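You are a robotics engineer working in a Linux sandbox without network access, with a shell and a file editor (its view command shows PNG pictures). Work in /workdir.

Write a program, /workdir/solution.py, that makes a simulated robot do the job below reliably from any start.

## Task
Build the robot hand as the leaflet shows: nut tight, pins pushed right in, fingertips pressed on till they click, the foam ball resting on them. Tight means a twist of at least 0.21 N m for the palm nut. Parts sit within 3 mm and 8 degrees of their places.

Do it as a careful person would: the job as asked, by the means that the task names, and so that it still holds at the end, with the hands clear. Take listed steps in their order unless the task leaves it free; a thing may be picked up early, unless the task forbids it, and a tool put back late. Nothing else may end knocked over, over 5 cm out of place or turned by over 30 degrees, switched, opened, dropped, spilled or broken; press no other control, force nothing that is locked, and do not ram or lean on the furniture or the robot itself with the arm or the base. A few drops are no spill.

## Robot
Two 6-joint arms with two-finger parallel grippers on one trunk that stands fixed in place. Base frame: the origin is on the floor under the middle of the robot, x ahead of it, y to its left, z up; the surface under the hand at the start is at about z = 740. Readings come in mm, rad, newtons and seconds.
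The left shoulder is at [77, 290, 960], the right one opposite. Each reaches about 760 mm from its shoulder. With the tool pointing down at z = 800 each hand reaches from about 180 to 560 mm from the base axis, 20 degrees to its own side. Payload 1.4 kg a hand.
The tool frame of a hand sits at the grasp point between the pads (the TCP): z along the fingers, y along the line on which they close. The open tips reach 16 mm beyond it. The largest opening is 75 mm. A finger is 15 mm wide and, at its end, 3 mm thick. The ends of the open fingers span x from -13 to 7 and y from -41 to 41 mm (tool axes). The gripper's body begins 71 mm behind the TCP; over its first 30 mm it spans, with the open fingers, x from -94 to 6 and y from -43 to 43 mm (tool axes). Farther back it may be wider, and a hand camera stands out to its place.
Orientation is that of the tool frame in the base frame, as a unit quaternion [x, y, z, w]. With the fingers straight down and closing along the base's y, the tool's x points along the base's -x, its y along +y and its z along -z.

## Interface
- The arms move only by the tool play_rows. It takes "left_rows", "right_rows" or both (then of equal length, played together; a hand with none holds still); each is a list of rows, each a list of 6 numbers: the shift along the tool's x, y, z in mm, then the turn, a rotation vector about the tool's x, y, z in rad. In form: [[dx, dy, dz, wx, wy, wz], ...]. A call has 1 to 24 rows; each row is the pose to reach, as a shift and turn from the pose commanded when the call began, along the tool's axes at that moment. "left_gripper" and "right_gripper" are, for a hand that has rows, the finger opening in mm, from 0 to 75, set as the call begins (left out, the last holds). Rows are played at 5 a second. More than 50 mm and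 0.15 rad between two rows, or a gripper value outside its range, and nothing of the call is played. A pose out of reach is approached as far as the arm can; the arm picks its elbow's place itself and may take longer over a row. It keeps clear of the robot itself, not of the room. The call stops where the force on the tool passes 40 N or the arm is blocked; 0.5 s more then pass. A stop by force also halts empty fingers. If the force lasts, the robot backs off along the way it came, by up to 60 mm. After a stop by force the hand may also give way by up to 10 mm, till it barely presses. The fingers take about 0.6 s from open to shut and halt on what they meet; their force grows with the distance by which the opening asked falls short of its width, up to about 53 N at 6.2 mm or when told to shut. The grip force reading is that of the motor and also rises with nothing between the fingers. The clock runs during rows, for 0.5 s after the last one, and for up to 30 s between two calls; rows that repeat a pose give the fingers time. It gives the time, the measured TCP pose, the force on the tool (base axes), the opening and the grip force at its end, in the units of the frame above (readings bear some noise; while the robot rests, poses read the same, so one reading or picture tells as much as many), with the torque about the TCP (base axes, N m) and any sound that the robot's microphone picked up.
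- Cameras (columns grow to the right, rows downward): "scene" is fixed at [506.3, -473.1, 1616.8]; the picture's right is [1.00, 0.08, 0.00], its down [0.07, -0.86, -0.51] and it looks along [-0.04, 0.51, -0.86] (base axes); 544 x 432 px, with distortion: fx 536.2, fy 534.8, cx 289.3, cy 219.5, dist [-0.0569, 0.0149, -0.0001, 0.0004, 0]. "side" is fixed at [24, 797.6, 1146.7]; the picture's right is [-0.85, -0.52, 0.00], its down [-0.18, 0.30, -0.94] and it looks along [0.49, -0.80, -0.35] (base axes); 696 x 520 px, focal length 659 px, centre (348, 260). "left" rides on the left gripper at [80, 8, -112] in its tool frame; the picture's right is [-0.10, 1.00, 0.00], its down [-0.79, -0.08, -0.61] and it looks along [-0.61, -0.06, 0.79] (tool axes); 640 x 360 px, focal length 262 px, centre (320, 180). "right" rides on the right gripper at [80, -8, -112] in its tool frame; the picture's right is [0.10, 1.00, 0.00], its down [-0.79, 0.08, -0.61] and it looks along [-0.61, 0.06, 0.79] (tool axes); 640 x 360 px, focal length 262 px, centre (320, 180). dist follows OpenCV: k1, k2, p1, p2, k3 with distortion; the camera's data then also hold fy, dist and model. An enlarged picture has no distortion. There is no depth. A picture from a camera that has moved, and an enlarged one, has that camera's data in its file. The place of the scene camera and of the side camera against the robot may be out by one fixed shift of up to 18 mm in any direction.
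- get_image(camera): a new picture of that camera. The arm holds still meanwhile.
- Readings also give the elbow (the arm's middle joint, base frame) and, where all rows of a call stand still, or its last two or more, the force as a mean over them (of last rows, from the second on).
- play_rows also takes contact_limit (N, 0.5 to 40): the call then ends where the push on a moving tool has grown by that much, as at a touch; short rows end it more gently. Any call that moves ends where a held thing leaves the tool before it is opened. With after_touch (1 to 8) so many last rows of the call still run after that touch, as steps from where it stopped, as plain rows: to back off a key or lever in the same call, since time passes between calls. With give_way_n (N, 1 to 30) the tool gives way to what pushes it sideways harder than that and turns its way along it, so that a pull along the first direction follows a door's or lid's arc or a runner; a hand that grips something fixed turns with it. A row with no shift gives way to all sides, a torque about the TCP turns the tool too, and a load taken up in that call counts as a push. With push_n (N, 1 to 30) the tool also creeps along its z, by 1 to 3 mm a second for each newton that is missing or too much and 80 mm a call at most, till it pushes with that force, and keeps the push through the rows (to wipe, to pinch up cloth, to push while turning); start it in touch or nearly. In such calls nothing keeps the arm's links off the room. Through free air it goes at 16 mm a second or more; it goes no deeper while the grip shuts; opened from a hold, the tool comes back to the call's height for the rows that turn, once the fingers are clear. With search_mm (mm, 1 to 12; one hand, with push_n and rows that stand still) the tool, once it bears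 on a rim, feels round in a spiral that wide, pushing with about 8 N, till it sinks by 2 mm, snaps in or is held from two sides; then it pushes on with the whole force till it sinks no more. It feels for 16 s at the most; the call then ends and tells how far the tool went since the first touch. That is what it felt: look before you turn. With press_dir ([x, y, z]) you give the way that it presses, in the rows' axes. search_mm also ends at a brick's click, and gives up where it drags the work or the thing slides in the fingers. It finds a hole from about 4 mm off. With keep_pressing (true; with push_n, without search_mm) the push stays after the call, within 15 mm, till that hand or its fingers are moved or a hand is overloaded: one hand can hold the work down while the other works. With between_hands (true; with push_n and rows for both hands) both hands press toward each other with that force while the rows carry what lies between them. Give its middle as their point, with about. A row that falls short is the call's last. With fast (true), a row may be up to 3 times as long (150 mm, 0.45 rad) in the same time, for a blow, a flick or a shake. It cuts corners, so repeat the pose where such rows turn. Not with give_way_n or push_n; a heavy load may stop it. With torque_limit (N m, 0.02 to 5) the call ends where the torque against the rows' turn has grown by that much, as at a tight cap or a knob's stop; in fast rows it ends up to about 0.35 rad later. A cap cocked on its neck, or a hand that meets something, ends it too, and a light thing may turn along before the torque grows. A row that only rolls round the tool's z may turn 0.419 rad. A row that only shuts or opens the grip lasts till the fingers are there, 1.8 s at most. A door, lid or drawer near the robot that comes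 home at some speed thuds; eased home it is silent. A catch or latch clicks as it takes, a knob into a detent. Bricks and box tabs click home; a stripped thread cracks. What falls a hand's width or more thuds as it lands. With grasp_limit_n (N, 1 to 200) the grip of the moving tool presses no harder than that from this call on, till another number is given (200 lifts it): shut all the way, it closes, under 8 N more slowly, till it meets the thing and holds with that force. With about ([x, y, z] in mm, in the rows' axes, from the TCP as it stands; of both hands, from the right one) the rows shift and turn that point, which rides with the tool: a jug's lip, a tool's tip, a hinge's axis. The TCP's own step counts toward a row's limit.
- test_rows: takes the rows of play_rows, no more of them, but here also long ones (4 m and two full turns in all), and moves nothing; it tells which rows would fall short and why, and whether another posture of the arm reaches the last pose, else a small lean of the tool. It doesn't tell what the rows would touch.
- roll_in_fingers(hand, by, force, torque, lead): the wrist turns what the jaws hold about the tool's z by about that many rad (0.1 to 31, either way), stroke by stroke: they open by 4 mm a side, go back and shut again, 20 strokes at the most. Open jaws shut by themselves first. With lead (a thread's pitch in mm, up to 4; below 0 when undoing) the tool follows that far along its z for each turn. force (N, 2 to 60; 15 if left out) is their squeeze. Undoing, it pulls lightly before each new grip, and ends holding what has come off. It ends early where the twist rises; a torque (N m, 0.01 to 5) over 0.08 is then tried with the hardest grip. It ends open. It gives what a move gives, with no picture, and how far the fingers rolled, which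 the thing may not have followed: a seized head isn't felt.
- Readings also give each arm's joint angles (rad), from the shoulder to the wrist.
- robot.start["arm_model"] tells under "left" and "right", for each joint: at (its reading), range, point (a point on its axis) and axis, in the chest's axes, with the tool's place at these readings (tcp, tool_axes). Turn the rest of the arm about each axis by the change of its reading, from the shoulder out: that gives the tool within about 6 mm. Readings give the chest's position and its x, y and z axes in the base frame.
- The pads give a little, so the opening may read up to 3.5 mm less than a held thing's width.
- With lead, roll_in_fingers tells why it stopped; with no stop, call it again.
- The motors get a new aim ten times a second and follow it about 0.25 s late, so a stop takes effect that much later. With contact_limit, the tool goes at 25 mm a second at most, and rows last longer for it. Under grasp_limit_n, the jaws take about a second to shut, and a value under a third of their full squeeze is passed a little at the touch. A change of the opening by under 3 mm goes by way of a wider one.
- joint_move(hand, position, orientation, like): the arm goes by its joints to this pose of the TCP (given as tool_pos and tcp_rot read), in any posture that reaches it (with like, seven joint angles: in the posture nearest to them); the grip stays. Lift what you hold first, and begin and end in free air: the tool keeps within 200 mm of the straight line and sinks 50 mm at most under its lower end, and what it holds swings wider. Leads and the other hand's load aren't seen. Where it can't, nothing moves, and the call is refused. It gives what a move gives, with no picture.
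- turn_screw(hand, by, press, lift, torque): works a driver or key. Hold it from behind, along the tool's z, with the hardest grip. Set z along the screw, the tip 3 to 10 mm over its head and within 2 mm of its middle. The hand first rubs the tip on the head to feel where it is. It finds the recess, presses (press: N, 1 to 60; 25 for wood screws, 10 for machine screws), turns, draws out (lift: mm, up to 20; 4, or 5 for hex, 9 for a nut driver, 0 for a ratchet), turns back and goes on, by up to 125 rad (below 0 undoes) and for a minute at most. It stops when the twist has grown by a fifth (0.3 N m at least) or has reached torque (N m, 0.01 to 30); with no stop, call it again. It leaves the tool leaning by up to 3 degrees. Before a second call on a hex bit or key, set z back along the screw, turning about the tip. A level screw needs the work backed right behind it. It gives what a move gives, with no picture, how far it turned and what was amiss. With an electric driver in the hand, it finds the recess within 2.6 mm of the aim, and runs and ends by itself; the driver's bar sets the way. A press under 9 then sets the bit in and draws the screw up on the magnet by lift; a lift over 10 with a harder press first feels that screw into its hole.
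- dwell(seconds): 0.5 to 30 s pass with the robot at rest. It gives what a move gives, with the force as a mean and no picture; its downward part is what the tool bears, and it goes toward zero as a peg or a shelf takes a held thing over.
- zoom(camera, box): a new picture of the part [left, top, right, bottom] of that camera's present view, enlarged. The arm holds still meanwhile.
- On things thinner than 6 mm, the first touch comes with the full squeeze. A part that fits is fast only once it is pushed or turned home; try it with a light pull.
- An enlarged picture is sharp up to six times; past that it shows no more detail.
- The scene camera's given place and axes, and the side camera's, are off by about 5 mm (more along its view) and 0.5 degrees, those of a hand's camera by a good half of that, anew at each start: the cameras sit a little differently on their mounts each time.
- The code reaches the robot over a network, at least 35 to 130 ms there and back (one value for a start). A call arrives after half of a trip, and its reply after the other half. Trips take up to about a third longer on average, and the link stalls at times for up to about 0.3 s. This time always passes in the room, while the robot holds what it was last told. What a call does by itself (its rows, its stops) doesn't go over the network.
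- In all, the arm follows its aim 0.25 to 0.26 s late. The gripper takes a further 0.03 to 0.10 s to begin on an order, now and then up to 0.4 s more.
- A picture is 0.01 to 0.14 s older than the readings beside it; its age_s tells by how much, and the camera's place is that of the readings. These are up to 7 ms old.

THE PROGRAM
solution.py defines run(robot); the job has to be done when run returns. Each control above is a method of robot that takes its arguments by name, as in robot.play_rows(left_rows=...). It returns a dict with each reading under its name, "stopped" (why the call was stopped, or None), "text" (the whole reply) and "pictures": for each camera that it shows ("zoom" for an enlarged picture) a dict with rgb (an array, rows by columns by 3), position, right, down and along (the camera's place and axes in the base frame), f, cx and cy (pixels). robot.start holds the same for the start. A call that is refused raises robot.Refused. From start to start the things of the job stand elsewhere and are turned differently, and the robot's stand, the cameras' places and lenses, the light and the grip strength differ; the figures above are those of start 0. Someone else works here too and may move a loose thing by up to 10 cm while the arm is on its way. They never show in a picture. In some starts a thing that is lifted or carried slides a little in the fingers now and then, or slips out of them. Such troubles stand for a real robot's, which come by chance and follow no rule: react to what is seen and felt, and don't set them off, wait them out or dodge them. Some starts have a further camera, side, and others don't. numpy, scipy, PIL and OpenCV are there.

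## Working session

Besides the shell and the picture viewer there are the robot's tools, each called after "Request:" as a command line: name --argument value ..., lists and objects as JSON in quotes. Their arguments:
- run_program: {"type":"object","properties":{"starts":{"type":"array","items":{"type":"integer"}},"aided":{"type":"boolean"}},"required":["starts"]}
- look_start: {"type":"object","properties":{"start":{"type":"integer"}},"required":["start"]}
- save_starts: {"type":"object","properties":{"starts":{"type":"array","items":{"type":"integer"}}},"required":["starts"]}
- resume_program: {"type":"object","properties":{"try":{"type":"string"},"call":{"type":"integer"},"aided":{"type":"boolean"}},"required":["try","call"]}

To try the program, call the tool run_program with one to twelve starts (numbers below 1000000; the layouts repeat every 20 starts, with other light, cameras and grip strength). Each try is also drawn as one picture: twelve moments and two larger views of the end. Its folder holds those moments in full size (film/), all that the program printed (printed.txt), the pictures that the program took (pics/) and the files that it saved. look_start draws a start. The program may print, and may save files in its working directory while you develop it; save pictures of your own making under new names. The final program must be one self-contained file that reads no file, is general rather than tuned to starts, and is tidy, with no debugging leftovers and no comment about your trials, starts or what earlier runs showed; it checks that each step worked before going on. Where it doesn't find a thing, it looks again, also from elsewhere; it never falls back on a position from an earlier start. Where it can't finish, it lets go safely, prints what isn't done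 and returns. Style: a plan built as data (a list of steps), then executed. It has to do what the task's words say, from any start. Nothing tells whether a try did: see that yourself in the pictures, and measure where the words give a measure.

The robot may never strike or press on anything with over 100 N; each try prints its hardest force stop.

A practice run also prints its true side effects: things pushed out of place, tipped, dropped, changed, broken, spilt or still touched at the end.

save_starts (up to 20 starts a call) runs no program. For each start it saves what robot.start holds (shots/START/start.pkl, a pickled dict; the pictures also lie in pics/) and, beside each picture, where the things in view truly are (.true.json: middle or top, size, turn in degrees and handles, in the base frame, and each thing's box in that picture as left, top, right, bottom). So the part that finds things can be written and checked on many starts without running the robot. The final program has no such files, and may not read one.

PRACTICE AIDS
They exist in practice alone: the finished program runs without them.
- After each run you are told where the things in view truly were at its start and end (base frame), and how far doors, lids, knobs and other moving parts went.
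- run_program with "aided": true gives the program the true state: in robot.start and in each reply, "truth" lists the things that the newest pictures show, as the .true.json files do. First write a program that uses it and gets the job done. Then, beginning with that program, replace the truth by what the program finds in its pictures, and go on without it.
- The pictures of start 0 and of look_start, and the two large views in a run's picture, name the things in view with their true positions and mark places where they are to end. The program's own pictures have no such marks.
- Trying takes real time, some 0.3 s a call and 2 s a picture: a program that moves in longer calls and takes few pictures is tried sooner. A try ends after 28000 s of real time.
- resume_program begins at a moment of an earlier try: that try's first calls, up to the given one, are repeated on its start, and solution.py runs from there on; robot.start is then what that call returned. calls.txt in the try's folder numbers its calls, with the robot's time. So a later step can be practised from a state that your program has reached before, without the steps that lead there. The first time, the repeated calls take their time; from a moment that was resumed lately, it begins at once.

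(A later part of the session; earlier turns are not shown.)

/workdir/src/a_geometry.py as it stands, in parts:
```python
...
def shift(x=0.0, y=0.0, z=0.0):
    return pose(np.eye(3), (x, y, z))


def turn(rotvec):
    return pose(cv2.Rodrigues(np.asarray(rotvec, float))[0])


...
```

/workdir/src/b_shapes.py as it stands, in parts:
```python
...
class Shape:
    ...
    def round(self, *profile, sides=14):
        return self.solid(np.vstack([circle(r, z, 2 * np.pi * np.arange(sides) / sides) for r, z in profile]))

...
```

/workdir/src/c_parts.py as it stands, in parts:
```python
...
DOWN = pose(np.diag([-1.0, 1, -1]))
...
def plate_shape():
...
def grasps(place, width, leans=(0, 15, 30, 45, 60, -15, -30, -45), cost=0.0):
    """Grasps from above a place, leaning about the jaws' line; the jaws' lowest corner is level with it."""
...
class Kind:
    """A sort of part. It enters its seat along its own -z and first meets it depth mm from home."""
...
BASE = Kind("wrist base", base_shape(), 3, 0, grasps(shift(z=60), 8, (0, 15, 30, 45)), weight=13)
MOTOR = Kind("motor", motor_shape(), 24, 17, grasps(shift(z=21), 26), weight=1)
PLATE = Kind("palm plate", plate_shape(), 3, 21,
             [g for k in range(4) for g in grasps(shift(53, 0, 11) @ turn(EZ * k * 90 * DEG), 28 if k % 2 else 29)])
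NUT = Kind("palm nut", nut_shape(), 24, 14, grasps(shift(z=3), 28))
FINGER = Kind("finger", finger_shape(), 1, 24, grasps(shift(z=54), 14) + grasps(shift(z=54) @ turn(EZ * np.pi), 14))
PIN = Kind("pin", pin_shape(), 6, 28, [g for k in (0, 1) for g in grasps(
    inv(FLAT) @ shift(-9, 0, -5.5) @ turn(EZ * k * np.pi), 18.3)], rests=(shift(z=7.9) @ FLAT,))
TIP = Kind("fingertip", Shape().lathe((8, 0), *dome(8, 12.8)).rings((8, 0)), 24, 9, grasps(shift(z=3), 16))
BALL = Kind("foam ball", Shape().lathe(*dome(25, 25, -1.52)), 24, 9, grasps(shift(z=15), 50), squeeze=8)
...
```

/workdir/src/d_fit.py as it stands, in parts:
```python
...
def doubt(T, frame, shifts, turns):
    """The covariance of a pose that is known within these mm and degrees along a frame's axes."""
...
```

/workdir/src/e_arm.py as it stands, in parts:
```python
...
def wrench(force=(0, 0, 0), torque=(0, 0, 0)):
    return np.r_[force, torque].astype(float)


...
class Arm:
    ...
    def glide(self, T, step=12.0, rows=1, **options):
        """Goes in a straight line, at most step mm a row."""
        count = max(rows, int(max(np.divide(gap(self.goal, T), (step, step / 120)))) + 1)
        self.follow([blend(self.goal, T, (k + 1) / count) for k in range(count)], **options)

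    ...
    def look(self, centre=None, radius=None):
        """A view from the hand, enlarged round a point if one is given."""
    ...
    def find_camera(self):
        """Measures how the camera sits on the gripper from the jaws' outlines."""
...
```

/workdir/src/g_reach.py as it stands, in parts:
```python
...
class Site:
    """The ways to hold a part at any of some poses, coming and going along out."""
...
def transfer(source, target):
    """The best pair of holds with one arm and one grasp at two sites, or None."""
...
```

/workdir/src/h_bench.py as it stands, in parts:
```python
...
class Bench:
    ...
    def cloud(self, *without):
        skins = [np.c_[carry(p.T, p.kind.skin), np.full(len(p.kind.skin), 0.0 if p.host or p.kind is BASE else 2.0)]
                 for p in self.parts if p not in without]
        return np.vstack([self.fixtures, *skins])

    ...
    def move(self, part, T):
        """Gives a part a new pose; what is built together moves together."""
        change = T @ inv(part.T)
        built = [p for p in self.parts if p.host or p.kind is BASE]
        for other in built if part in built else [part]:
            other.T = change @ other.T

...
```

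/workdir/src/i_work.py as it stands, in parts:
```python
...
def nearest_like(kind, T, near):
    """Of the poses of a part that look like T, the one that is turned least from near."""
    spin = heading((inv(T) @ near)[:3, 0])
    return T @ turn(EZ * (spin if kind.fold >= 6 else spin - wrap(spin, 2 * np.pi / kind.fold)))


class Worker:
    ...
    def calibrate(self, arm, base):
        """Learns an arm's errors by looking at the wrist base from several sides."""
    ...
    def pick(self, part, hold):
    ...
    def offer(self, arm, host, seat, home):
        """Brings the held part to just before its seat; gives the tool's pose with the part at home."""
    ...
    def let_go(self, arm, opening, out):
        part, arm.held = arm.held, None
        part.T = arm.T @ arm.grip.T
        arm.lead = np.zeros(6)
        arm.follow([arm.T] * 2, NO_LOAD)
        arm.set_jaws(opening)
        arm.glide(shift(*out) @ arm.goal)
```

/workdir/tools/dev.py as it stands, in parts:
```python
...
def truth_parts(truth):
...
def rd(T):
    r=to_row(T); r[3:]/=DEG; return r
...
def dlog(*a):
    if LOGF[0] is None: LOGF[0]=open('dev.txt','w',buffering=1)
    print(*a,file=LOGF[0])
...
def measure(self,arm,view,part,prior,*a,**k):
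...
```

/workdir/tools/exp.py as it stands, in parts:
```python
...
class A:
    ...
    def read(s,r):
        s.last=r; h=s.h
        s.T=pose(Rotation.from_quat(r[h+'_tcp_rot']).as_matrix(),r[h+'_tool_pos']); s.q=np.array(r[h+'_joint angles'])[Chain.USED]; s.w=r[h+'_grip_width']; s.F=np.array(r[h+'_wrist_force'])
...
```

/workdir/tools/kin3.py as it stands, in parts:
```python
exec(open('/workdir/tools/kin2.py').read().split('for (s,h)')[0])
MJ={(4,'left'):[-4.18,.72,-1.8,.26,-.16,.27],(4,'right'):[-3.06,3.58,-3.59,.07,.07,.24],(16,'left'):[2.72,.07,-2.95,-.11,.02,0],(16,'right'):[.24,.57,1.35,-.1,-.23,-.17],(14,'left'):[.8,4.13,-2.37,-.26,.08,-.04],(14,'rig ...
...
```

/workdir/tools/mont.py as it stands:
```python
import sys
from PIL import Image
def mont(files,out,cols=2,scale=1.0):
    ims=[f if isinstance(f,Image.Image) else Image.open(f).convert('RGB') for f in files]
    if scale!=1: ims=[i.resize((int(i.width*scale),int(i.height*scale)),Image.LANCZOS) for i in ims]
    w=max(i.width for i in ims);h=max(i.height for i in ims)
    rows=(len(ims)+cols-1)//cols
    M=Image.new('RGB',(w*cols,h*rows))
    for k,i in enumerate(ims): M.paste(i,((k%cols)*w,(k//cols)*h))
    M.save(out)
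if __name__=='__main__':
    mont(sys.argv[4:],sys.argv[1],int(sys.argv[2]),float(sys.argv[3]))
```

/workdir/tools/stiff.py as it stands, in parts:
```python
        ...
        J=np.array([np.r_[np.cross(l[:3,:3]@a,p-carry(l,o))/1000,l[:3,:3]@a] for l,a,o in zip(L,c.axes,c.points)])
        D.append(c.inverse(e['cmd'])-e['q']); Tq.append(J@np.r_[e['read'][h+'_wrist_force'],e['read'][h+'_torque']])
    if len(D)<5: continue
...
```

Request:
run_program --starts '[4,14]' --aided true

```text
start 4: the program crashed; ended at 129 s after 106 calls; force stops 0; side effects: none; picture: runs/008_start4/film.png
truly, at the start (base frame, mm): wrist base middle [353.0, 124.0, 787.0], turned 102.0 degrees; palm plate middle [491.0, 371.0, 755.0], turned 117.0 degrees; finger motor middle [416.0, 241.0, 764.0], turned 164.0 degrees; robot finger middle [562.0, -21.0, 795.0], turned 11.0 degrees; knuckle pin middle [320.0, 9.0, 748.0], turned -76.0 degrees; finger motor middle [296.0, 371.0, 764.0], turned -61.0 degrees; robot finger middle [573.0, -80.0, 795.0], turned 11.0 degrees; knuckle pin middle [379.0, -36.0, 748.0], turned -89.0 degrees; finger motor middle [612.0, 396.0, 764.0], turned -89.0 degrees; robot finger middle [584.0, -139.0, 795.0], turned 11.0 degrees; knuckle pin middle [345.0, -98.0, 748.0], turned -94.0 degrees; small foam ball middle [479.0, -163.0, 765.0], turned 101.0 degrees; fingertip middle [475.0, 87.0, 750.0], turned 110.0 degrees; fingertip middle [456.0, -17.0, 750.0], turned -66.0 degrees; fingertip middle [492.0, -77.0, 750.0], turned 79.0 degrees; palm nut middle [507.0, 184.0, 747.0], turned 173.0 degrees
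truly, at the end (base frame, mm): wrist base middle [353.0, 124.0, 787.0], turned 102.0 degrees; palm plate middle [486.0, 371.0, 755.0], turned 117.0 degrees; finger motor middle [369.0, 107.0, 794.0], turned 153.0 degrees; robot finger middle [562.0, -21.0, 795.0], turned 11.0 degrees; knuckle pin middle [320.0, 9.0, 748.0], turned -76.0 degrees; finger motor middle [331.0, 119.0, 794.0], turned -76.0 degrees; robot finger middle [573.0, -80.0, 795.0], turned 11.0 degrees; knuckle pin middle [379.0, -36.0, 748.0], turned -89.0 degrees; finger motor middle [360.0, 146.0, 794.0], turned 76.0 degrees; robot finger middle [584.0, -139.0, 795.0], turned 11.0 degrees; knuckle pin middle [345.0, -98.0, 748.0], turned -94.0 degrees; small foam ball middle [479.0, -163.0, 765.0], turned 101.0 degrees; fingertip middle [475.0, 87.0, 750.0], turned 110.0 degrees; fingertip middle [456.0, -17.0, 750.0], turned -66.0 degrees; fingertip middle [492.0, -77.0, 750.0], turned 79.0 degrees; palm nut middle [507.0, 184.0, 747.0], turned 173.0 degrees
[ 0.9 -0.4  0.2 -0.1  2.8 -6.7] [ 0.   2.4 -0.2  8.   4.8  0. ] [ 2.  -6.8 -0.6] [-0.  -0.4  0. ]
motor seated [ 0.2 -0.3 -0.1  0.1 -0.2  0. ]
motor seated [ 0.6  0.2 -1.3  0.2  0.1 -0. ]
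motor seated [-4.3 -1.2  0.6 -1.6  4.8  0.1]
Traceback (most recent call last):
  File "solution.py", line 24, in run
    put(PLATE,base,shift(z=72),(3,0))
    ~~~^^^^^^^^^^^^^^^^^^^^^^^^^^^^^^
  File "solution.py", line 11, in put
    w.pick(part,a); dlog('width',arm.width); T=w.offer(arm,host,seat,c.T); up=home[:3,2]
                                               ~~~~~~~^^^^^^^^^^^^^^^^^^^
  File "/workdir/src/i_work.py", line 122, in offer
    self.travel(arm, home @ shift(z=kind.depth + 30) @ inv(arm.grip.T))
    ~~~~~~~~~~~^^^^^^^^^^^^^^^^^^^^^^^^^^^^^^^^^^^^^^^^^^^^^^^^^^^^^^^^
  File "/workdir/src/i_work.py", line 28, in travel
    self.fly(arm, T, opening)
    ~~~~~~~~^^^^^^^^^^^^^^^^^
  File "/workdir/src/i_work.py", line 34, in fly
    arm.sweep(route(arm, T, shape, self.bench.cloud(arm.held)), opening)
    ~~~~~~~~~^^^^^^^^^^^^^^^^^^^^^^^^^^^^^^^^^^^^^^^^^^^^^^^^^^^^^^^^^^^
  File "/workdir/src/e_arm.py", line 142, in sweep
    self.play([q + self.strain(q, self.load) for q in path], opening)
    ~~~~~~~~~^^^^^^^^^^^^^^^^^^^^^^^^^^^^^^^^^^^^^^^^^^^^^^^^^^^^^^^^
  File "/workdir/src/e_arm.py", line 109, in play
    raise Setback(f"the {self.side} arm stopped: {self.reply['stopped']}")
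<run_path>.Setback: the left arm stopped: stopped in row 3 (left hand): the held thing left the tool; the commanded pose is now the measured one

start 14: the program crashed; ended at 62 s after 48 calls; force stops 0; side effects: none; picture: runs/008_start14/film.png
truly, at the start (base frame, mm): wrist base middle [363.0, 145.0, 787.0], turned 104.0 degrees; palm plate middle [560.0, 486.0, 755.0], turned 95.0 degrees; finger motor middle [423.0, 366.0, 764.0], turned 37.0 degrees; robot finger middle [544.0, 82.0, 795.0], turned 24.0 degrees; knuckle pin middle [336.0, 24.0, 748.0], turned -72.0 degrees; finger motor middle [321.0, 433.0, 764.0], turned -163.0 degrees; robot finger middle [568.0, 27.0, 795.0], turned 24.0 degrees; knuckle pin middle [408.0, 21.0, 748.0], turned -107.0 degrees; finger motor middle [402.0, 461.0, 764.0], turned -170.0 degrees; robot finger middle [593.0, -28.0, 795.0], turned 24.0 degrees; knuckle pin middle [317.0, -88.0, 748.0], turned -66.0 degrees; small foam ball middle [350.0, -274.0, 765.0], turned 68.0 degrees; fingertip middle [469.0, -6.0, 750.0], turned -109.0 degrees; fingertip middle [422.0, -39.0, 750.0], turned -101.0 degrees; fingertip middle [481.0, -125.0, 750.0], turned -32.0 degrees; palm nut middle [506.0, 304.0, 747.0], turned 147.0 degrees
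truly, at the end (base frame, mm): wrist base middle [363.0, 145.0, 787.0], turned 104.0 degrees; palm plate middle [560.0, 486.0, 755.0], turned 95.0 degrees; finger motor middle [423.0, 366.0, 764.0], turned 37.0 degrees; robot finger middle [544.0, 82.0, 795.0], turned 24.0 degrees; knuckle pin middle [336.0, 24.0, 748.0], turned -72.0 degrees; finger motor middle [341.0, 139.0, 794.0], turned 172.0 degrees; robot finger middle [568.0, 27.0, 795.0], turned 24.0 degrees; knuckle pin middle [408.0, 21.0, 748.0], turned -107.0 degrees; finger motor middle [431.0, 505.0, 764.0], turned -175.0 degrees; robot finger middle [593.0, -28.0, 795.0], turned 24.0 degrees; knuckle pin middle [317.0, -88.0, 748.0], turned -66.0 degrees; small foam ball middle [350.0, -274.0, 765.0], turned 68.0 degrees; fingertip middle [469.0, -6.0, 750.0], turned -109.0 degrees; fingertip middle [422.0, -39.0, 750.0], turned -101.0 degrees; fingertip middle [481.0, -125.0, 750.0], turned -32.0 degrees; palm nut middle [506.0, 304.0, 747.0], turned 147.0 degrees
[ 0.8 -0.2  0.7 -0.2  1.7 -0.1] [ 0.   2.4 -0.1  7.4  3.4  0. ] [ 4.2 -0.5 -0.3] [-0.1 -0.7  0. ]
motor seated [ 0.1 -0.1  0.   0.1  0.1 -0. ]
Traceback (most recent call last):
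  File "solution.py", line 23, in run
    for k in range(3): put(MOTOR,base,turn(EZ*k*THIRD)@shift(23,0,30),(4,10,0))
                       ~~~^^^^^^^^^^^^^^^^^^^^^^^^^^^^^^^^^^^^^^^^^^^^^^^^^^^^^
  File "solution.py", line 11, in put
    w.pick(part,a); dlog('width',arm.width); T=w.offer(arm,host,seat,c.T); up=home[:3,2]
    ~~~~~~^^^^^^^^
  File "/workdir/src/i_work.py", line 91, in pick
    raise Setback(f"the {part.kind.name} is not where it was")
<run_path>.Setback: the motor is not where it was
```

```bash
cd /workdir; cat runs/008_start14/dev.txt
```

```text
  fit 1 t=8 l wrist base s=0.76 n=533 d=[ 0.7 -0.1 -1.5] r=[-0.5 -0.   1.4] z=-1.9 tilt=[1.1 1.6]
  fit 2 t=8 l wrist base s=0.76 n=533 d=[-0. -0. -0.] r=[ 0. -0. -0.] z=-1.9 tilt=[1.1 1.6]
  fit 3 t=8 l wrist base s=0.76 n=533 d=[-0. -0.  0.] r=[ 0. -0.  0.] z=-1.9 tilt=[1.1 1.6]
  fit 4 t=12 l wrist base s=0.67 n=531 d=[-0.1 -0.4  0.6] r=[-0.3  0.   0.1] z=0.6 tilt=[0.  0.3]
  fit 5 t=12 l wrist base s=0.67 n=531 d=[-0. -0. -0.] r=[ 0. -0.  0.] z=0.6 tilt=[0.  0.3]
  fit 6 t=12 l wrist base s=0.67 n=531 d=[0. 0. 0.] r=[-0.  0. -0.] z=0.6 tilt=[0.  0.3]
  fit 7 t=15 l wrist base s=0.68 n=489 d=[ 0.9 -0.8  1. ] r=[ 0.3 -0.1  0.2] z=-0.3 tilt=[ 0.3 -0.3]
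  fit 8 t=15 l wrist base s=0.68 n=489 d=[ 0. -0. -0.] r=[0. 0. 0.] z=-0.3 tilt=[ 0.3 -0.3]
  fit 9 t=15 l wrist base s=0.68 n=489 d=[-0. -0.  0.] r=[ 0. -0. -0.] z=-0.3 tilt=[ 0.3 -0.3]
  fit 10 t=18 l wrist base s=0.69 n=453 d=[-0.6 -0.9  0.7] r=[-0.4 -0.1 -0.1] z=-0.8 tilt=[ 0.2 -0.1]
  fit 11 t=18 l wrist base s=0.69 n=452 d=[ 0. -0. -0.] r=[ 0. -0.  0.] z=-0.8 tilt=[ 0.2 -0.1]
  fit 12 t=18 l wrist base s=0.69 n=452 d=[-0.  0.  0.] r=[ 0.  0. -0.] z=-0.8 tilt=[ 0.2 -0.1]
  fit 13 t=21 l wrist base s=0.72 n=498 d=[-0.9 -0.3  0. ] r=[-0.1  0.3 -0.1] z=0.7 tilt=[-0.1  0. ]
  fit 14 t=21 l wrist base s=0.72 n=498 d=[-0.  0.  0.] r=[0. 0. 0.] z=0.7 tilt=[-0.1  0. ]
  fit 15 t=21 l wrist base s=0.72 n=498 d=[ 0. -0. -0.] r=[-0. -0. -0.] z=0.7 tilt=[-0.1  0. ]
  fit 16 t=24 l wrist base s=0.76 n=514 d=[-0.4 -0.3  0.1] r=[-0.1  0.  -0.2] z=0.1 tilt=[0.  0.1]
  fit 17 t=24 l wrist base s=0.76 n=514 d=[ 0. -0. -0.] r=[0. 0. 0.] z=0.1 tilt=[0.  0.1]
  fit 18 t=24 l wrist base s=0.76 n=514 d=[ 0.  0. -0.] r=[-0. -0. -0.] z=0.1 tilt=[0.  0.1]
  fit 19 t=28 l wrist base s=0.86 n=466 d=[ 0.3 -0.9  1.6] r=[-0.  -0.1 -0.1] z=1.4 tilt=[ 0.2 -0.2]
  fit 20 t=28 l wrist base s=0.86 n=466 d=[-0. -0. -0.] r=[-0. -0.  0.] z=1.4 tilt=[ 0.2 -0.2]
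  fit 21 t=28 l wrist base s=0.86 n=466 d=[-0. -0.  0.] r=[ 0. -0. -0.] z=1.4 tilt=[ 0.2 -0.2]
motor 0.00016160137868939287 0.006352295034601069 [ 0.   0.  35.9  0.   0.   0. ]
  fit 22 t=32 l motor s=0.57 n=375 d=[ 1.5  1.  -0.3] r=[ 0.4 -0.1 -5.6] z=-0.3 tilt=[-0.1 -0.4]
  fit 23 t=34 l motor s=0.61 n=371 d=[ 0.6 -1.3  0.1] r=[-0.   0.  -0.1] z=-0.2 tilt=[-0.1 -0.4]
width 24.8
  fit 24 t=42 l motor* s=0.65 n=266 d=[0.2 0.1 0.1] r=[-0.  -0.1 -0. ] z=80.1 tilt=[-0.4  0.2]
  fit 25 t=42 l wrist base s=0.66 n=342 d=[ 0.3 -0.3  0.1] r=[-0.  -0.1  0.1] z=0.1 tilt=[-0.1  0. ]
  fit 26 t=46 l motor* s=0.69 n=265 d=[-0.2 -0.   0.3] r=[-0.2  0.  -0. ] z=51.6 tilt=[0.2 0.1]
  fit 27 t=46 l wrist base s=0.67 n=314 d=[-0.6  0.   0.3] r=[ 0.   0.1 -0.1] z=0.4 tilt=[0.1 0. ]
before [ 0.   0.6 21.2] [-0.7, 0.3, -1.0] [0.0, 0.01, -0.01] 24.8 []
13 [ 0.6 -0.4 14.3] [0.2, -0.2, -0.6] [0.0, -0.02, -0.02] 24.8 []
5.5 [ 0.8 -0.6  6.2] [0.3, 0.6, -1.5] [0.02, 0.0, 0.0] 24.8 []
-2 [ 1.1 -0.2 -1.1] [0.0, -0.1, 0.5] [0.02, 0.0, -0.02] 24.8 []
F4 [ 1.2 -0.1 -1.5] [-0.2, -0.1, 4.9] [0.01, -0.08, 0.02] 24.8 []
F10 [ 1.3  0.7 -2.1] [0.4, 0.8, 11.4] [0.02, -0.02, -0.01] 24.8 []
F0 [ 0.7 -0.2 -1.1] [-1.6, 0.0, 1.5] [-0.01, -0.01, 0.0] 24.8 []
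  fit 28 t=58 l motor s=0.67 n=308 d=[0.  0.9 1. ] r=[ 0.2 -0.  -0.1] z=30.4 tilt=[ 0.1 -0. ]
  fit 29 t=58 l wrist base s=0.63 n=403 d=[ 0.6  0.8 -0.1] r=[-0.  -0.1  0. ] z=0.4 tilt=[-0.  0.]
motor 0.00027012278539890355 0.0022649184447928825 [ 0.   0.  35.9  0.   0.   0. ]
  fit 30 t=62 l motor s=0.07 n=360 d=[15.2 28.7 -1.6] r=[-2.9  0.3 -5.8] z=-1.5 tilt=[0.4 2.9]
```

```bash
cd /workdir && sed -n '22,200p' runs/008_start4/dev.txt | cut -c1-130; tail -5 runs/008_start4/calls.txt | cut -c1-250; python tools/mont.py v/a.png 2 0.7 runs/008_start4/fit/0{42,43,44,45,46,47}.jpg
```

```text
motor 0.0005490662149841632 0.010619053920877622 [ 0.   0.  35.9  0.   0.   0. ]
  fit 22 t=32 l motor s=0.64 n=377 d=[ 2.4  1.  -0.2] r=[ 0.2 -0.1 -3.1] z=-0.2 tilt=[-0.1 -0.2]
  fit 23 t=34 l motor s=0.68 n=372 d=[ 0.4 -0.3 -0. ] r=[ 0.  -0.1  0.3] z=-0.2 tilt=[-0.2 -0.2]
width 25.0
  fit 24 t=42 l motor* s=0.73 n=264 d=[-0.  -0.   0.4] r=[-0.2 -0.  -0. ] z=80.5 tilt=[-0.3  0.5]
  fit 25 t=42 l wrist base s=0.70 n=342 d=[ 0.4  0.1 -0.3] r=[0.  0.  0.1] z=-0.3 tilt=[ 0. -0.]
  fit 26 t=46 l motor* s=0.75 n=266 d=[ 0.1 -0.2  0.2] r=[-0.  -0.1 -0. ] z=51.0 tilt=[ 0.2 -0. ]
  fit 27 t=46 l wrist base s=0.70 n=311 d=[-0.5  0.3  0.8] r=[ 0.1  0.  -0. ] z=0.5 tilt=[ 0.1 -0.1]
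before [-0.1 -0.4 20.5] [-1.0, 0.0, -0.8] [-0.01, 0.0, -0.03] 25.0 []
13 [ 0.9 -0.2 14.2] [0.0, 0.1, 0.1] [-0.01, 0.04, 0.0] 25.0 []
5.5 [ 0.8 -0.2  6.6] [0.1, -0.4, -1.2] [0.01, 0.02, 0.0] 25.0 []
-2 [ 0.9 -0.2 -0.5] [0.0, -0.1, -0.8] [0.02, 0.02, -0.02] 25.0 []
F4 [ 1.5  0.2 -1.2] [-1.3, 0.2, 4.5] [-0.01, -0.06, 0.04] 25.0 []
F10 [ 1.6  0.6 -2. ] [0.4, -0.8, 11.9] [-0.06, -0.09, 0.02] 25.0 []
F0 [ 1.1  0.5 -0.6] [0.6, 0.0, -0.4] [-0.01, -0.01, -0.01] 25.0 []
  fit 28 t=58 l motor s=0.75 n=308 d=[-0.2  0.2  0.4] r=[-0.1 -0.2 -0. ] z=30.3 tilt=[-0.2 -0.2]
  fit 29 t=58 l wrist base s=0.69 n=406 d=[ 0.8  1.  -0.1] r=[-0.  -0.1  0.1] z=0.4 tilt=[ 0.  -0.1]
motor 0.00048340925034006234 0.0027079436207434315 [ 0.   0.  35.9  0.   0.   0. ]
  fit 30 t=60 l motor s=0.68 n=372 d=[ 2.9 -0.2 -2.2] r=[-0.1 -0.1  1.3] z=-2.2 tilt=[-0.1  0.1]
  fit 31 t=62 l motor s=0.71 n=372 d=[-0.8  0.3  1.7] r=[-0.  -0.1 -7.6] z=-0.5 tilt=[-0.2  0.1]
width 25.0
  fit 32 t=70 l motor* s=0.78 n=265 d=[ 0.4 -0.2  0.2] r=[-0.1 -0.1 -0. ] z=81.2 tilt=[-0.3  0.3]
  fit 33 t=70 l wrist base s=0.76 n=422 d=[ 0.1 -1.  -0.2] r=[-0.1  0.   0. ] z=0.2 tilt=[ 0. -0.]
  fit 34 t=73 l motor* s=0.78 n=228 d=[0.  0.  0.2] r=[ 0.1 -0.1 -0. ] z=52.5 tilt=[0.2 0. ]
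  fit 35 t=73 l wrist base s=0.75 n=363 d=[-0.3 -0.3  0.6] r=[-0.  -0.1 -0.1] z=0.8 tilt=[-0.1  0. ]
before [-0.4  0.4 21.7] [-0.1, -0.1, -0.3] [0.02, -0.01, 0.0] 25.0 []
13 [ 0.4 -0.5 13.5] [-0.4, 0.3, -0.6] [-0.02, 0.02, 0.01] 25.0 []
5.5 [-0.4 -0.1  5.2] [-0.8, 0.6, 0.5] [0.02, 0.0, -0.02] 25.0 []
-2 [ 0.8  0.  -0.9] [1.4, -1.3, 0.2] [-0.05, -0.01, -0.02] 25.0 []
F4 [ 0.9  0.  -1.9] [-0.2, 0.6, 4.9] [0.06, -0.02, 0.0] 25.0 []
F10 [ 1.2  0.5 -2.6] [0.5, 0.0, 12.7] [0.04, 0.02, 0.0] 25.0 []
F0 [ 0.5  0.  -1.4] [0.2, -0.2, 2.3] [0.01, 0.0, 0.01] 25.0 []
  fit 36 t=84 l motor s=0.66 n=256 d=[0.3 0.3 0.4] r=[ 0.3 -0.  -0. ] z=29.7 tilt=[ 0.  -0.2]
  fit 37 t=84 l wrist base s=0.71 n=400 d=[0.1 0.5 0.2] r=[-0.   0.1  0.1] z=1.0 tilt=[-0.  0.]
motor 0.1822908833732122 0.10309624707062563 [ 2.3  0.  36.9  0.  15.   0. ]
  fit 38 t=89 l motor s=0.57 n=356 d=[ 1.7 -1.9 -1.7] r=[ 0.   0.4 -0.7] z=-1.7 tilt=[ 0.4 -0. ]
  fit 39 t=91 l motor s=0.64 n=360 d=[ 0.6 -1.2  0.7] r=[-0.1 -0.5 -3. ] z=-1.0 tilt=[-0.1  0.1]
width 25.0
  fit 40 t=103 l motor* s=0.74 n=287 d=[-0.8 -0.7  0.3] r=[-0.2 -0.3  0. ] z=76.8 tilt=[-0.  -0.2]
  fit 41 t=103 l wrist base s=0.76 n=350 d=[-1.6 -0.9  0.3] r=[ 0.1  0.2 -0.2] z=1.3 tilt=[ 0.2 -0. ]
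  fit 42 t=107 l motor* s=0.71 n=283 d=[-0.3 -0.1 -0.2] r=[-0.1 -0.1 -0. ] z=53.2 tilt=[0.2 0.1]
  fit 43 t=107 l wrist base s=0.72 n=338 d=[-0.3  0.2 -0.2] r=[0.1 0.1 0.2] z=1.1 tilt=[ 0.4 -0.1]
before [ 0.4 -0.8 22. ] [-0.9, 0.3, -0.5] [0.0, 0.0, -0.01] 25.0 []
13 [ 0.7 -1.2 14.7] [0.2, 0.1, 0.4] [0.0, 0.0, -0.03] 25.0 []
5.5 [ 1.2 -0.7  9.1] [-0.3, -0.2, -0.6] [-0.01, -0.01, 0.03] 25.0 []
-2 [ 1.1 -0.7 -1. ] [0.3, 0.8, 0.2] [0.04, 0.01, 0.0] 25.0 []
F4 [ 1.5  0.2 -2.1] [-1.2, -0.2, 3.2] [-0.01, -0.1, 0.01] 25.0 []
F10 [ 1.9  0.5 -3.1] [-2.2, 1.1, 10.7] [-0.11, -0.15, 0.0] 25.0 []
F0 [ 0.4 -0.6 -1.2] [-0.5, 1.5, 1.0] [0.01, -0.08, -0.05] 25.0 []
  fit 44 t=118 l motor s=0.63 n=281 d=[-1.3 -1.6  2. ] r=[-4.8  1.3  0.1] z=32.0 tilt=[1.7 4.8]
  fit 45 t=118 l wrist base s=0.69 n=355 d=[-0.2 -0.1  0.3] r=[ 0.   0.  -0.1] z=1.4 tilt=[ 0.4 -0.2]
palm plate 0.005417451732859051 0.02346264339254114 [ 53.    0.   25.9   0.    0.  180. ]
  fit 46 t=121 l palm plate s=0.74 n=290 d=[ 0.7 -0.1  0.5] r=[ 0.4 -0.2 -0.3] z=0.5 tilt=[-0.2 -0.4]
  fit 47 t=123 l palm plate s=0.73 n=247 d=[ 0.5 -0.2  0.4] r=[-0.1 -0.  -0. ] z=0.9 tilt=[-0.2 -0.3]
width 9.7
102 123.3 s zoom
103 124.3 s play_rows
104 125.6 s play_rows
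105 127.4 s play_rows
106 128.5 s play_rows
```

View /workdir/v/a.png

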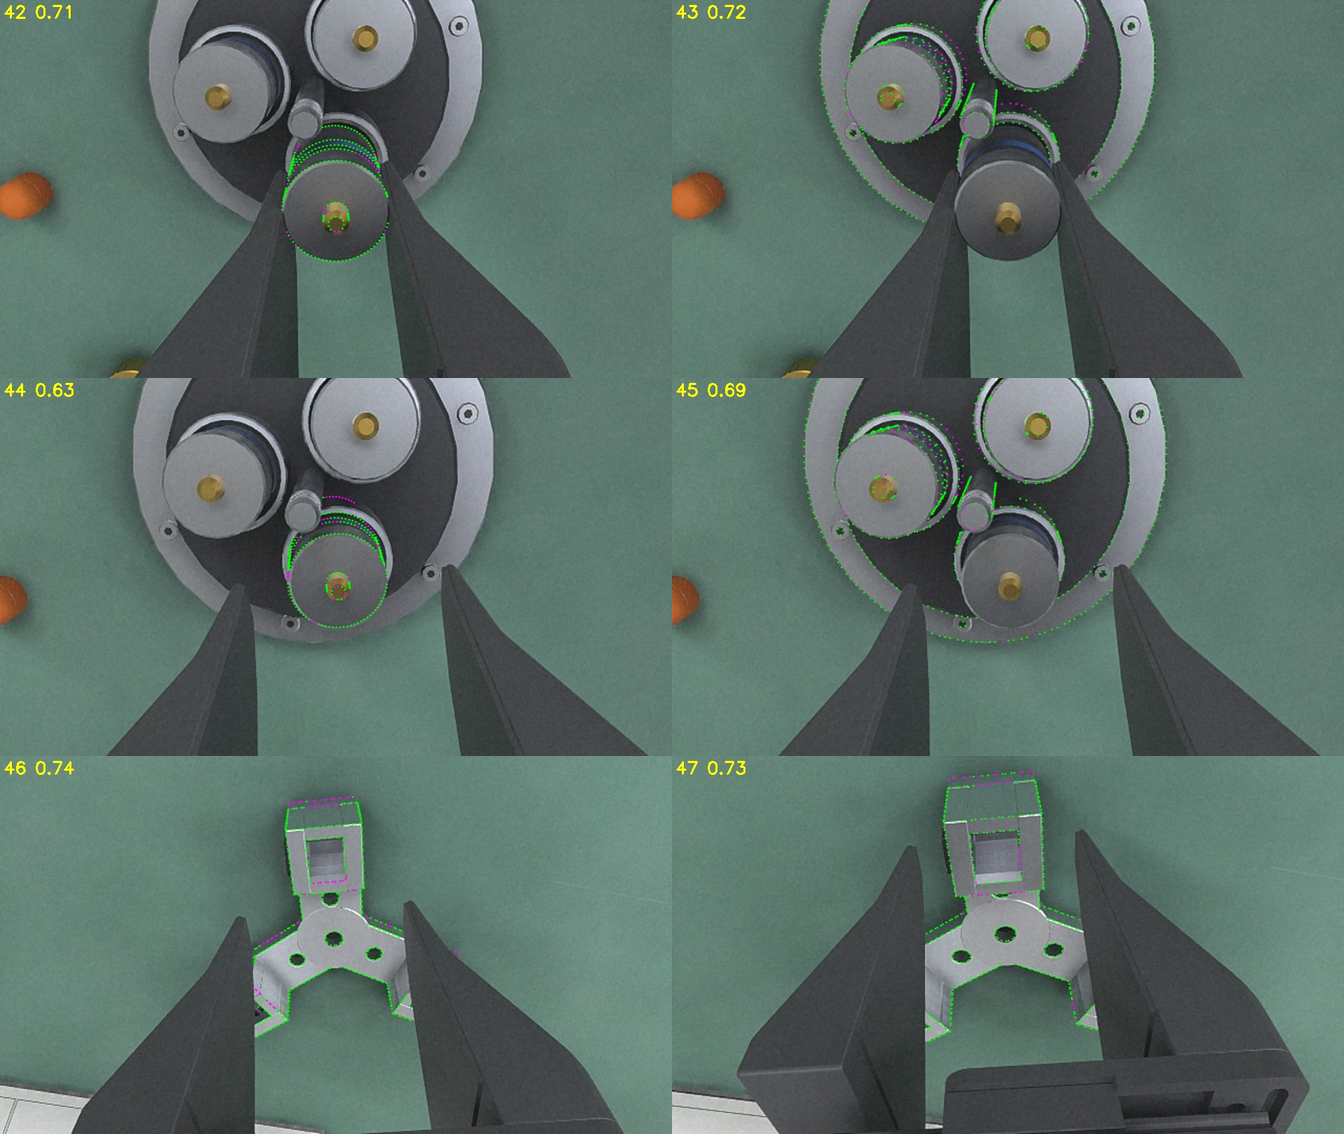

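```bash
cd /workdir && ls runs/008_start4 runs/008_start4/film; du -sh runs/008_start4; df -h . | tail -1
```

```text
runs/008_start4:
calls.txt
dev.txt
film
film.png
fit
pics
printed.txt
solution.py

runs/008_start4/film:
00_0s.png
01_12s.png
02_25s.png
03_39s.png
04_50s.png
05_60s.png
06_72s.png
07_82s.png
08_94s.png
09_108s.png
10_121s.png
11_129s.png
19M	runs/008_start4
/dev/vda        252G  1.8G   80G   3% /
```

```bash
cd /workdir && export OMP_NUM_THREADS=1 && cat > tools/devlib.py <<'E'
import glob,os
os.environ.setdefault('OMP_NUM_THREADS','1')
for _f in sorted(glob.glob('/workdir/src/[a-y]_*.py'))+['/workdir/tools/dev.py']:
    exec(compile(open(_f).read(),_f,'exec'))
E
cat >> tools/dev.py <<'E'
import copyreg
KINDS_BY_NAME={k.name:k for k in (BASE,MOTOR,PLATE,NUT,FINGER,PIN,TIP,BALL)}
def _kind(n): return KINDS_BY_NAME[n]
copyreg.pickle(Kind,lambda k:(_kind,(k.name,)))
def _none(): return None
class Counting:
    def __init__(s,robot,n=0): s.r=robot; s.n=n; s.start=robot.start; s.Refused=robot.Refused; s.truth=None
    def __reduce__(s): return (_none,())
    def __getattr__(s,name):
        f=getattr(s.r,name)
        def call(**k):
            s.n+=1; r=f(**k); s.truth=r.get('truth',s.truth)
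            extra={a:b for a,b in r.items() if not a.startswith(('left_','right_','chest')) and a not in('stopped','text','clock','pictures','truth')}
            if extra or r.get('stopped'): dlog('   call',s.n,name,r.get('stopped'),extra)
            return r
        return call
def save(w,tag):
    pickle.dump((w,w.robot.n),open(f'state_{w.robot.n}.pkl','wb')); dlog('=== saved',tag,w.robot.n)
def load(robot,path):
    w,n=pickle.load(open('/workdir/runs/'+path,'rb')); w.robot=Counting(robot,n)
    for a in w.arms: a.robot=w.robot
    return w
E
python - <<'E'
p='/workdir/src/c_parts.py'; s=open(p).read()
s=s.replace('''PLATE = Kind("palm plate", plate_shape(), 3, 21,
             [g for k in range(4) for g in grasps(shift(53, 0, 11) @ turn(EZ * k * 90 * DEG), 28 if k % 2 else 29)])''','''PLATE = Kind("palm plate", plate_shape(), 3, 21,
             [g for k in (1, 3) for g in grasps(shift(53, 0, 11) @ turn(EZ * k * 90 * DEG), 28)], weight=2)''')
open(p,'w').write(s)
E
cat > tools/put.py <<'E'
from devlib import *
def show(arm,T,tag): dlog(tag,(arm.T[:3,3]-T[:3,3]),arm.reply[arm.side+'_wrist_force'],arm.reply[arm.side+'_torque'],arm.width)
def take(w,kind,host,seat,arms,part=None,allowed=None):
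    b=w.bench
    part=part or min((p for p in b.parts if p.kind is kind and not p.host),key=lambda p:p.T[0,3])
    for _ in range(3):
        cl=b.cloud(part); home=host.T@seat
        a,c=transfer(Site(arms,kind,part.T@kind.turns,EZ*HOVER,cl,allowed),Site(arms,kind,home@kind.turns,home[:3,2]*(kind.depth+30),cl,allowed))
        dlog(kind.name,a.arm.side,a.cost,c.cost,rd(a.grasp.tool@DOWN)); arm=a.arm
        try: w.pick(part,a); break
        except Setback as e:
            dlog(e); w.robot.get_image(camera='scene')
            ps=[p for p in truth_parts(w.robot.truth) if p.kind is kind]; part.T=min(ps,key=lambda p:gap(p.T,part.T)[0]).T
    dlog('width',arm.width); T=w.offer(arm,host,seat,c.T)
    return part,arm,T,home[:3,2],c
def check(w,arm,part,host,seat):
    b=w.bench; kind=part.kind
    view=arm.look(part.centre,max(45,kind.radius)); g=b.measure(arm,view,host,Fit(host.T,doubt(host.T,host.T,2,.5))); b.move(host,g.T); T=nearest_like(kind,g.T@seat,part.T)
    f=b.measure(arm,view,part,Fit(T,doubt(T,T,(.3,.3,5),(.5,.5,3))),6); part.T=f.T
    print(kind.name,'seated',rd(inv(T)@f.T),round(f.score,2))
    part.host,part.seat,part.T=host,seat,host.T@seat
def put(w,kind,host,seat,push,arms,**k):
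    part,arm,T,up,c=take(w,kind,host,seat,arms,**k)
    show(arm,T,'before')
    for h in (kind.depth-4,kind.depth/2-3,-2):
        arm.glide(shift(*up*h)@T,step=2.5); show(arm,T,h)
    for F in push:
        arm.glide(arm.goal,rows=4,load=wrench(-up*F)); show(arm,T,f'F{F}')
    w.let_go(arm,c.opening,up*40); check(w,arm,part,host,seat)
    return part
E
cat > solution.py <<'E'
import sys; sys.path.insert(0,'/workdir/tools')
from put import *
def run(robot):
    robot=Counting(robot); w=Worker(robot); b=w.bench; b.parts=truth_parts(robot.start['truth']); L,R=w.arms
    base=b.parts[0]; L.find_camera(); w.calibrate(L,base)
    for k in range(3): put(w,MOTOR,base,turn(EZ*k*THIRD)@shift(23,0,30),(4,),[L])
    save(w,'motors')
    plate=put(w,PLATE,base,shift(z=72),(3,),[L])
    save(w,'plate')
    part,arm,T,up,c=take(w,NUT,plate,shift(z=7.2),[L],allowed=NUT.grasps[:1]); w.T=T
    show(arm,T,'before')
    for h in (14,11,8): arm.glide(shift(*up*h)@T,step=2.5); show(arm,T,h)
    save(w,'nut')
E
```

```text
(no output)
```

Request:
run_program --starts '[4,14]' --aided true

```text
start 4: the program ran to its end; ended at 159 s after 138 calls; force stops 0; side effects: bh nut is still touched; picture: runs/009_start4/film.png
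truly, at the start (base frame, mm): wrist base middle [353.0, 124.0, 787.0], turned 102.0 degrees; palm plate middle [491.0, 371.0, 755.0], turned 117.0 degrees; finger motor middle [416.0, 241.0, 764.0], turned 164.0 degrees; robot finger middle [562.0, -21.0, 795.0], turned 11.0 degrees; knuckle pin middle [320.0, 9.0, 748.0], turned -76.0 degrees; finger motor middle [296.0, 371.0, 764.0], turned -61.0 degrees; robot finger middle [573.0, -80.0, 795.0], turned 11.0 degrees; knuckle pin middle [379.0, -36.0, 748.0], turned -89.0 degrees; finger motor middle [612.0, 396.0, 764.0], turned -89.0 degrees; robot finger middle [584.0, -139.0, 795.0], turned 11.0 degrees; knuckle pin middle [345.0, -98.0, 748.0], turned -94.0 degrees; small foam ball middle [479.0, -163.0, 765.0], turned 101.0 degrees; fingertip middle [475.0, 87.0, 750.0], turned 110.0 degrees; fingertip middle [456.0, -17.0, 750.0], turned -66.0 degrees; fingertip middle [492.0, -77.0, 750.0], turned 79.0 degrees; palm nut middle [507.0, 184.0, 747.0], turned 173.0 degrees
truly, at the end (base frame, mm): wrist base middle [353.0, 124.0, 787.0], turned 102.0 degrees; palm plate middle [343.0, 121.0, 827.0], turned 102.0 degrees; finger motor middle [369.0, 107.0, 794.0], turned 147.0 degrees; robot finger middle [562.0, -21.0, 795.0], turned 11.0 degrees; knuckle pin middle [320.0, 9.0, 748.0], turned -76.0 degrees; finger motor middle [331.0, 119.0, 794.0], turned -73.0 degrees; robot finger middle [573.0, -80.0, 795.0], turned 11.0 degrees; knuckle pin middle [379.0, -36.0, 748.0], turned -89.0 degrees; finger motor middle [360.0, 146.0, 794.0], turned 78.0 degrees; robot finger middle [584.0, -139.0, 795.0], turned 11.0 degrees; knuckle pin middle [345.0, -98.0, 748.0], turned -94.0 degrees; small foam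 ball middle [479.0, -163.0, 765.0], turned 101.0 degrees; fingertip middle [475.0, 87.0, 750.0], turned 110.0 degrees; fingertip middle [456.0, -17.0, 750.0], turned -66.0 degrees; fingertip middle [492.0, -77.0, 750.0], turned 79.0 degrees; palm nut middle [353.0, 123.0, 838.0], turned 164.0 degrees
motor seated [ 0.3 -0.3 -0.3  0.1  0.   0. ] 0.79
motor seated [ 0.4  0.  -0.4 -0.2 -0.2  0. ] 0.65
motor seated [-0.1 -0.2 -3.4  0.1  0.4  0. ] 0.66
palm plate seated [-0.3 -0.3 -0.3 -0.3  0.6 -0.1] 0.77

start 14: the program ran to its end; ended at 161 s after 142 calls; force stops 0; side effects: bh nut is still touched; picture: runs/009_start14/film.png
truly, at the start (base frame, mm): wrist base middle [363.0, 145.0, 787.0], turned 104.0 degrees; palm plate middle [560.0, 486.0, 755.0], turned 95.0 degrees; finger motor middle [423.0, 366.0, 764.0], turned 37.0 degrees; robot finger middle [544.0, 82.0, 795.0], turned 24.0 degrees; knuckle pin middle [336.0, 24.0, 748.0], turned -72.0 degrees; finger motor middle [321.0, 433.0, 764.0], turned -163.0 degrees; robot finger middle [568.0, 27.0, 795.0], turned 24.0 degrees; knuckle pin middle [408.0, 21.0, 748.0], turned -107.0 degrees; finger motor middle [402.0, 461.0, 764.0], turned -170.0 degrees; robot finger middle [593.0, -28.0, 795.0], turned 24.0 degrees; knuckle pin middle [317.0, -88.0, 748.0], turned -66.0 degrees; small foam ball middle [350.0, -274.0, 765.0], turned 68.0 degrees; fingertip middle [469.0, -6.0, 750.0], turned -109.0 degrees; fingertip middle [422.0, -39.0, 750.0], turned -101.0 degrees; fingertip middle [481.0, -125.0, 750.0], turned -32.0 degrees; palm nut middle [506.0, 304.0, 747.0], turned 147.0 degrees
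truly, at the end (base frame, mm): wrist base middle [363.0, 145.0, 787.0], turned 104.0 degrees; palm plate middle [365.0, 155.0, 827.0], turned -16.0 degrees; finger motor middle [369.0, 167.0, 794.0], turned 78.0 degrees; robot finger middle [544.0, 82.0, 795.0], turned 24.0 degrees; knuckle pin middle [336.0, 24.0, 748.0], turned -72.0 degrees; finger motor middle [340.0, 139.0, 794.0], turned 169.0 degrees; robot finger middle [568.0, 27.0, 795.0], turned 24.0 degrees; knuckle pin middle [408.0, 21.0, 748.0], turned -107.0 degrees; finger motor middle [379.0, 128.0, 794.0], turned 126.0 degrees; robot finger middle [593.0, -28.0, 795.0], turned 24.0 degrees; knuckle pin middle [317.0, -88.0, 748.0], turned -66.0 degrees; small foam ball middle [350.0, -274.0, 765.0], turned 68.0 degrees; fingertip middle [469.0, -6.0, 750.0], turned -109.0 degrees; fingertip middle [422.0, -39.0, 750.0], turned -101.0 degrees; fingertip middle [481.0, -125.0, 750.0], turned -32.0 degrees; palm nut middle [363.0, 145.0, 841.0], turned 114.0 degrees
motor seated [-0.1 -0.4 -0.4  0.  -0.   0. ] 0.71
motor seated [ 0.2 -0.2 -1.   0.1 -0.  -0. ] 0.6
motor seated [ 0.3 -0.2 -0.8  0.4 -0.   0.1] 0.61
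palm plate seated [-0.3  0.1 -0.4 -0.3  0.5 -0.5] 0.75
```

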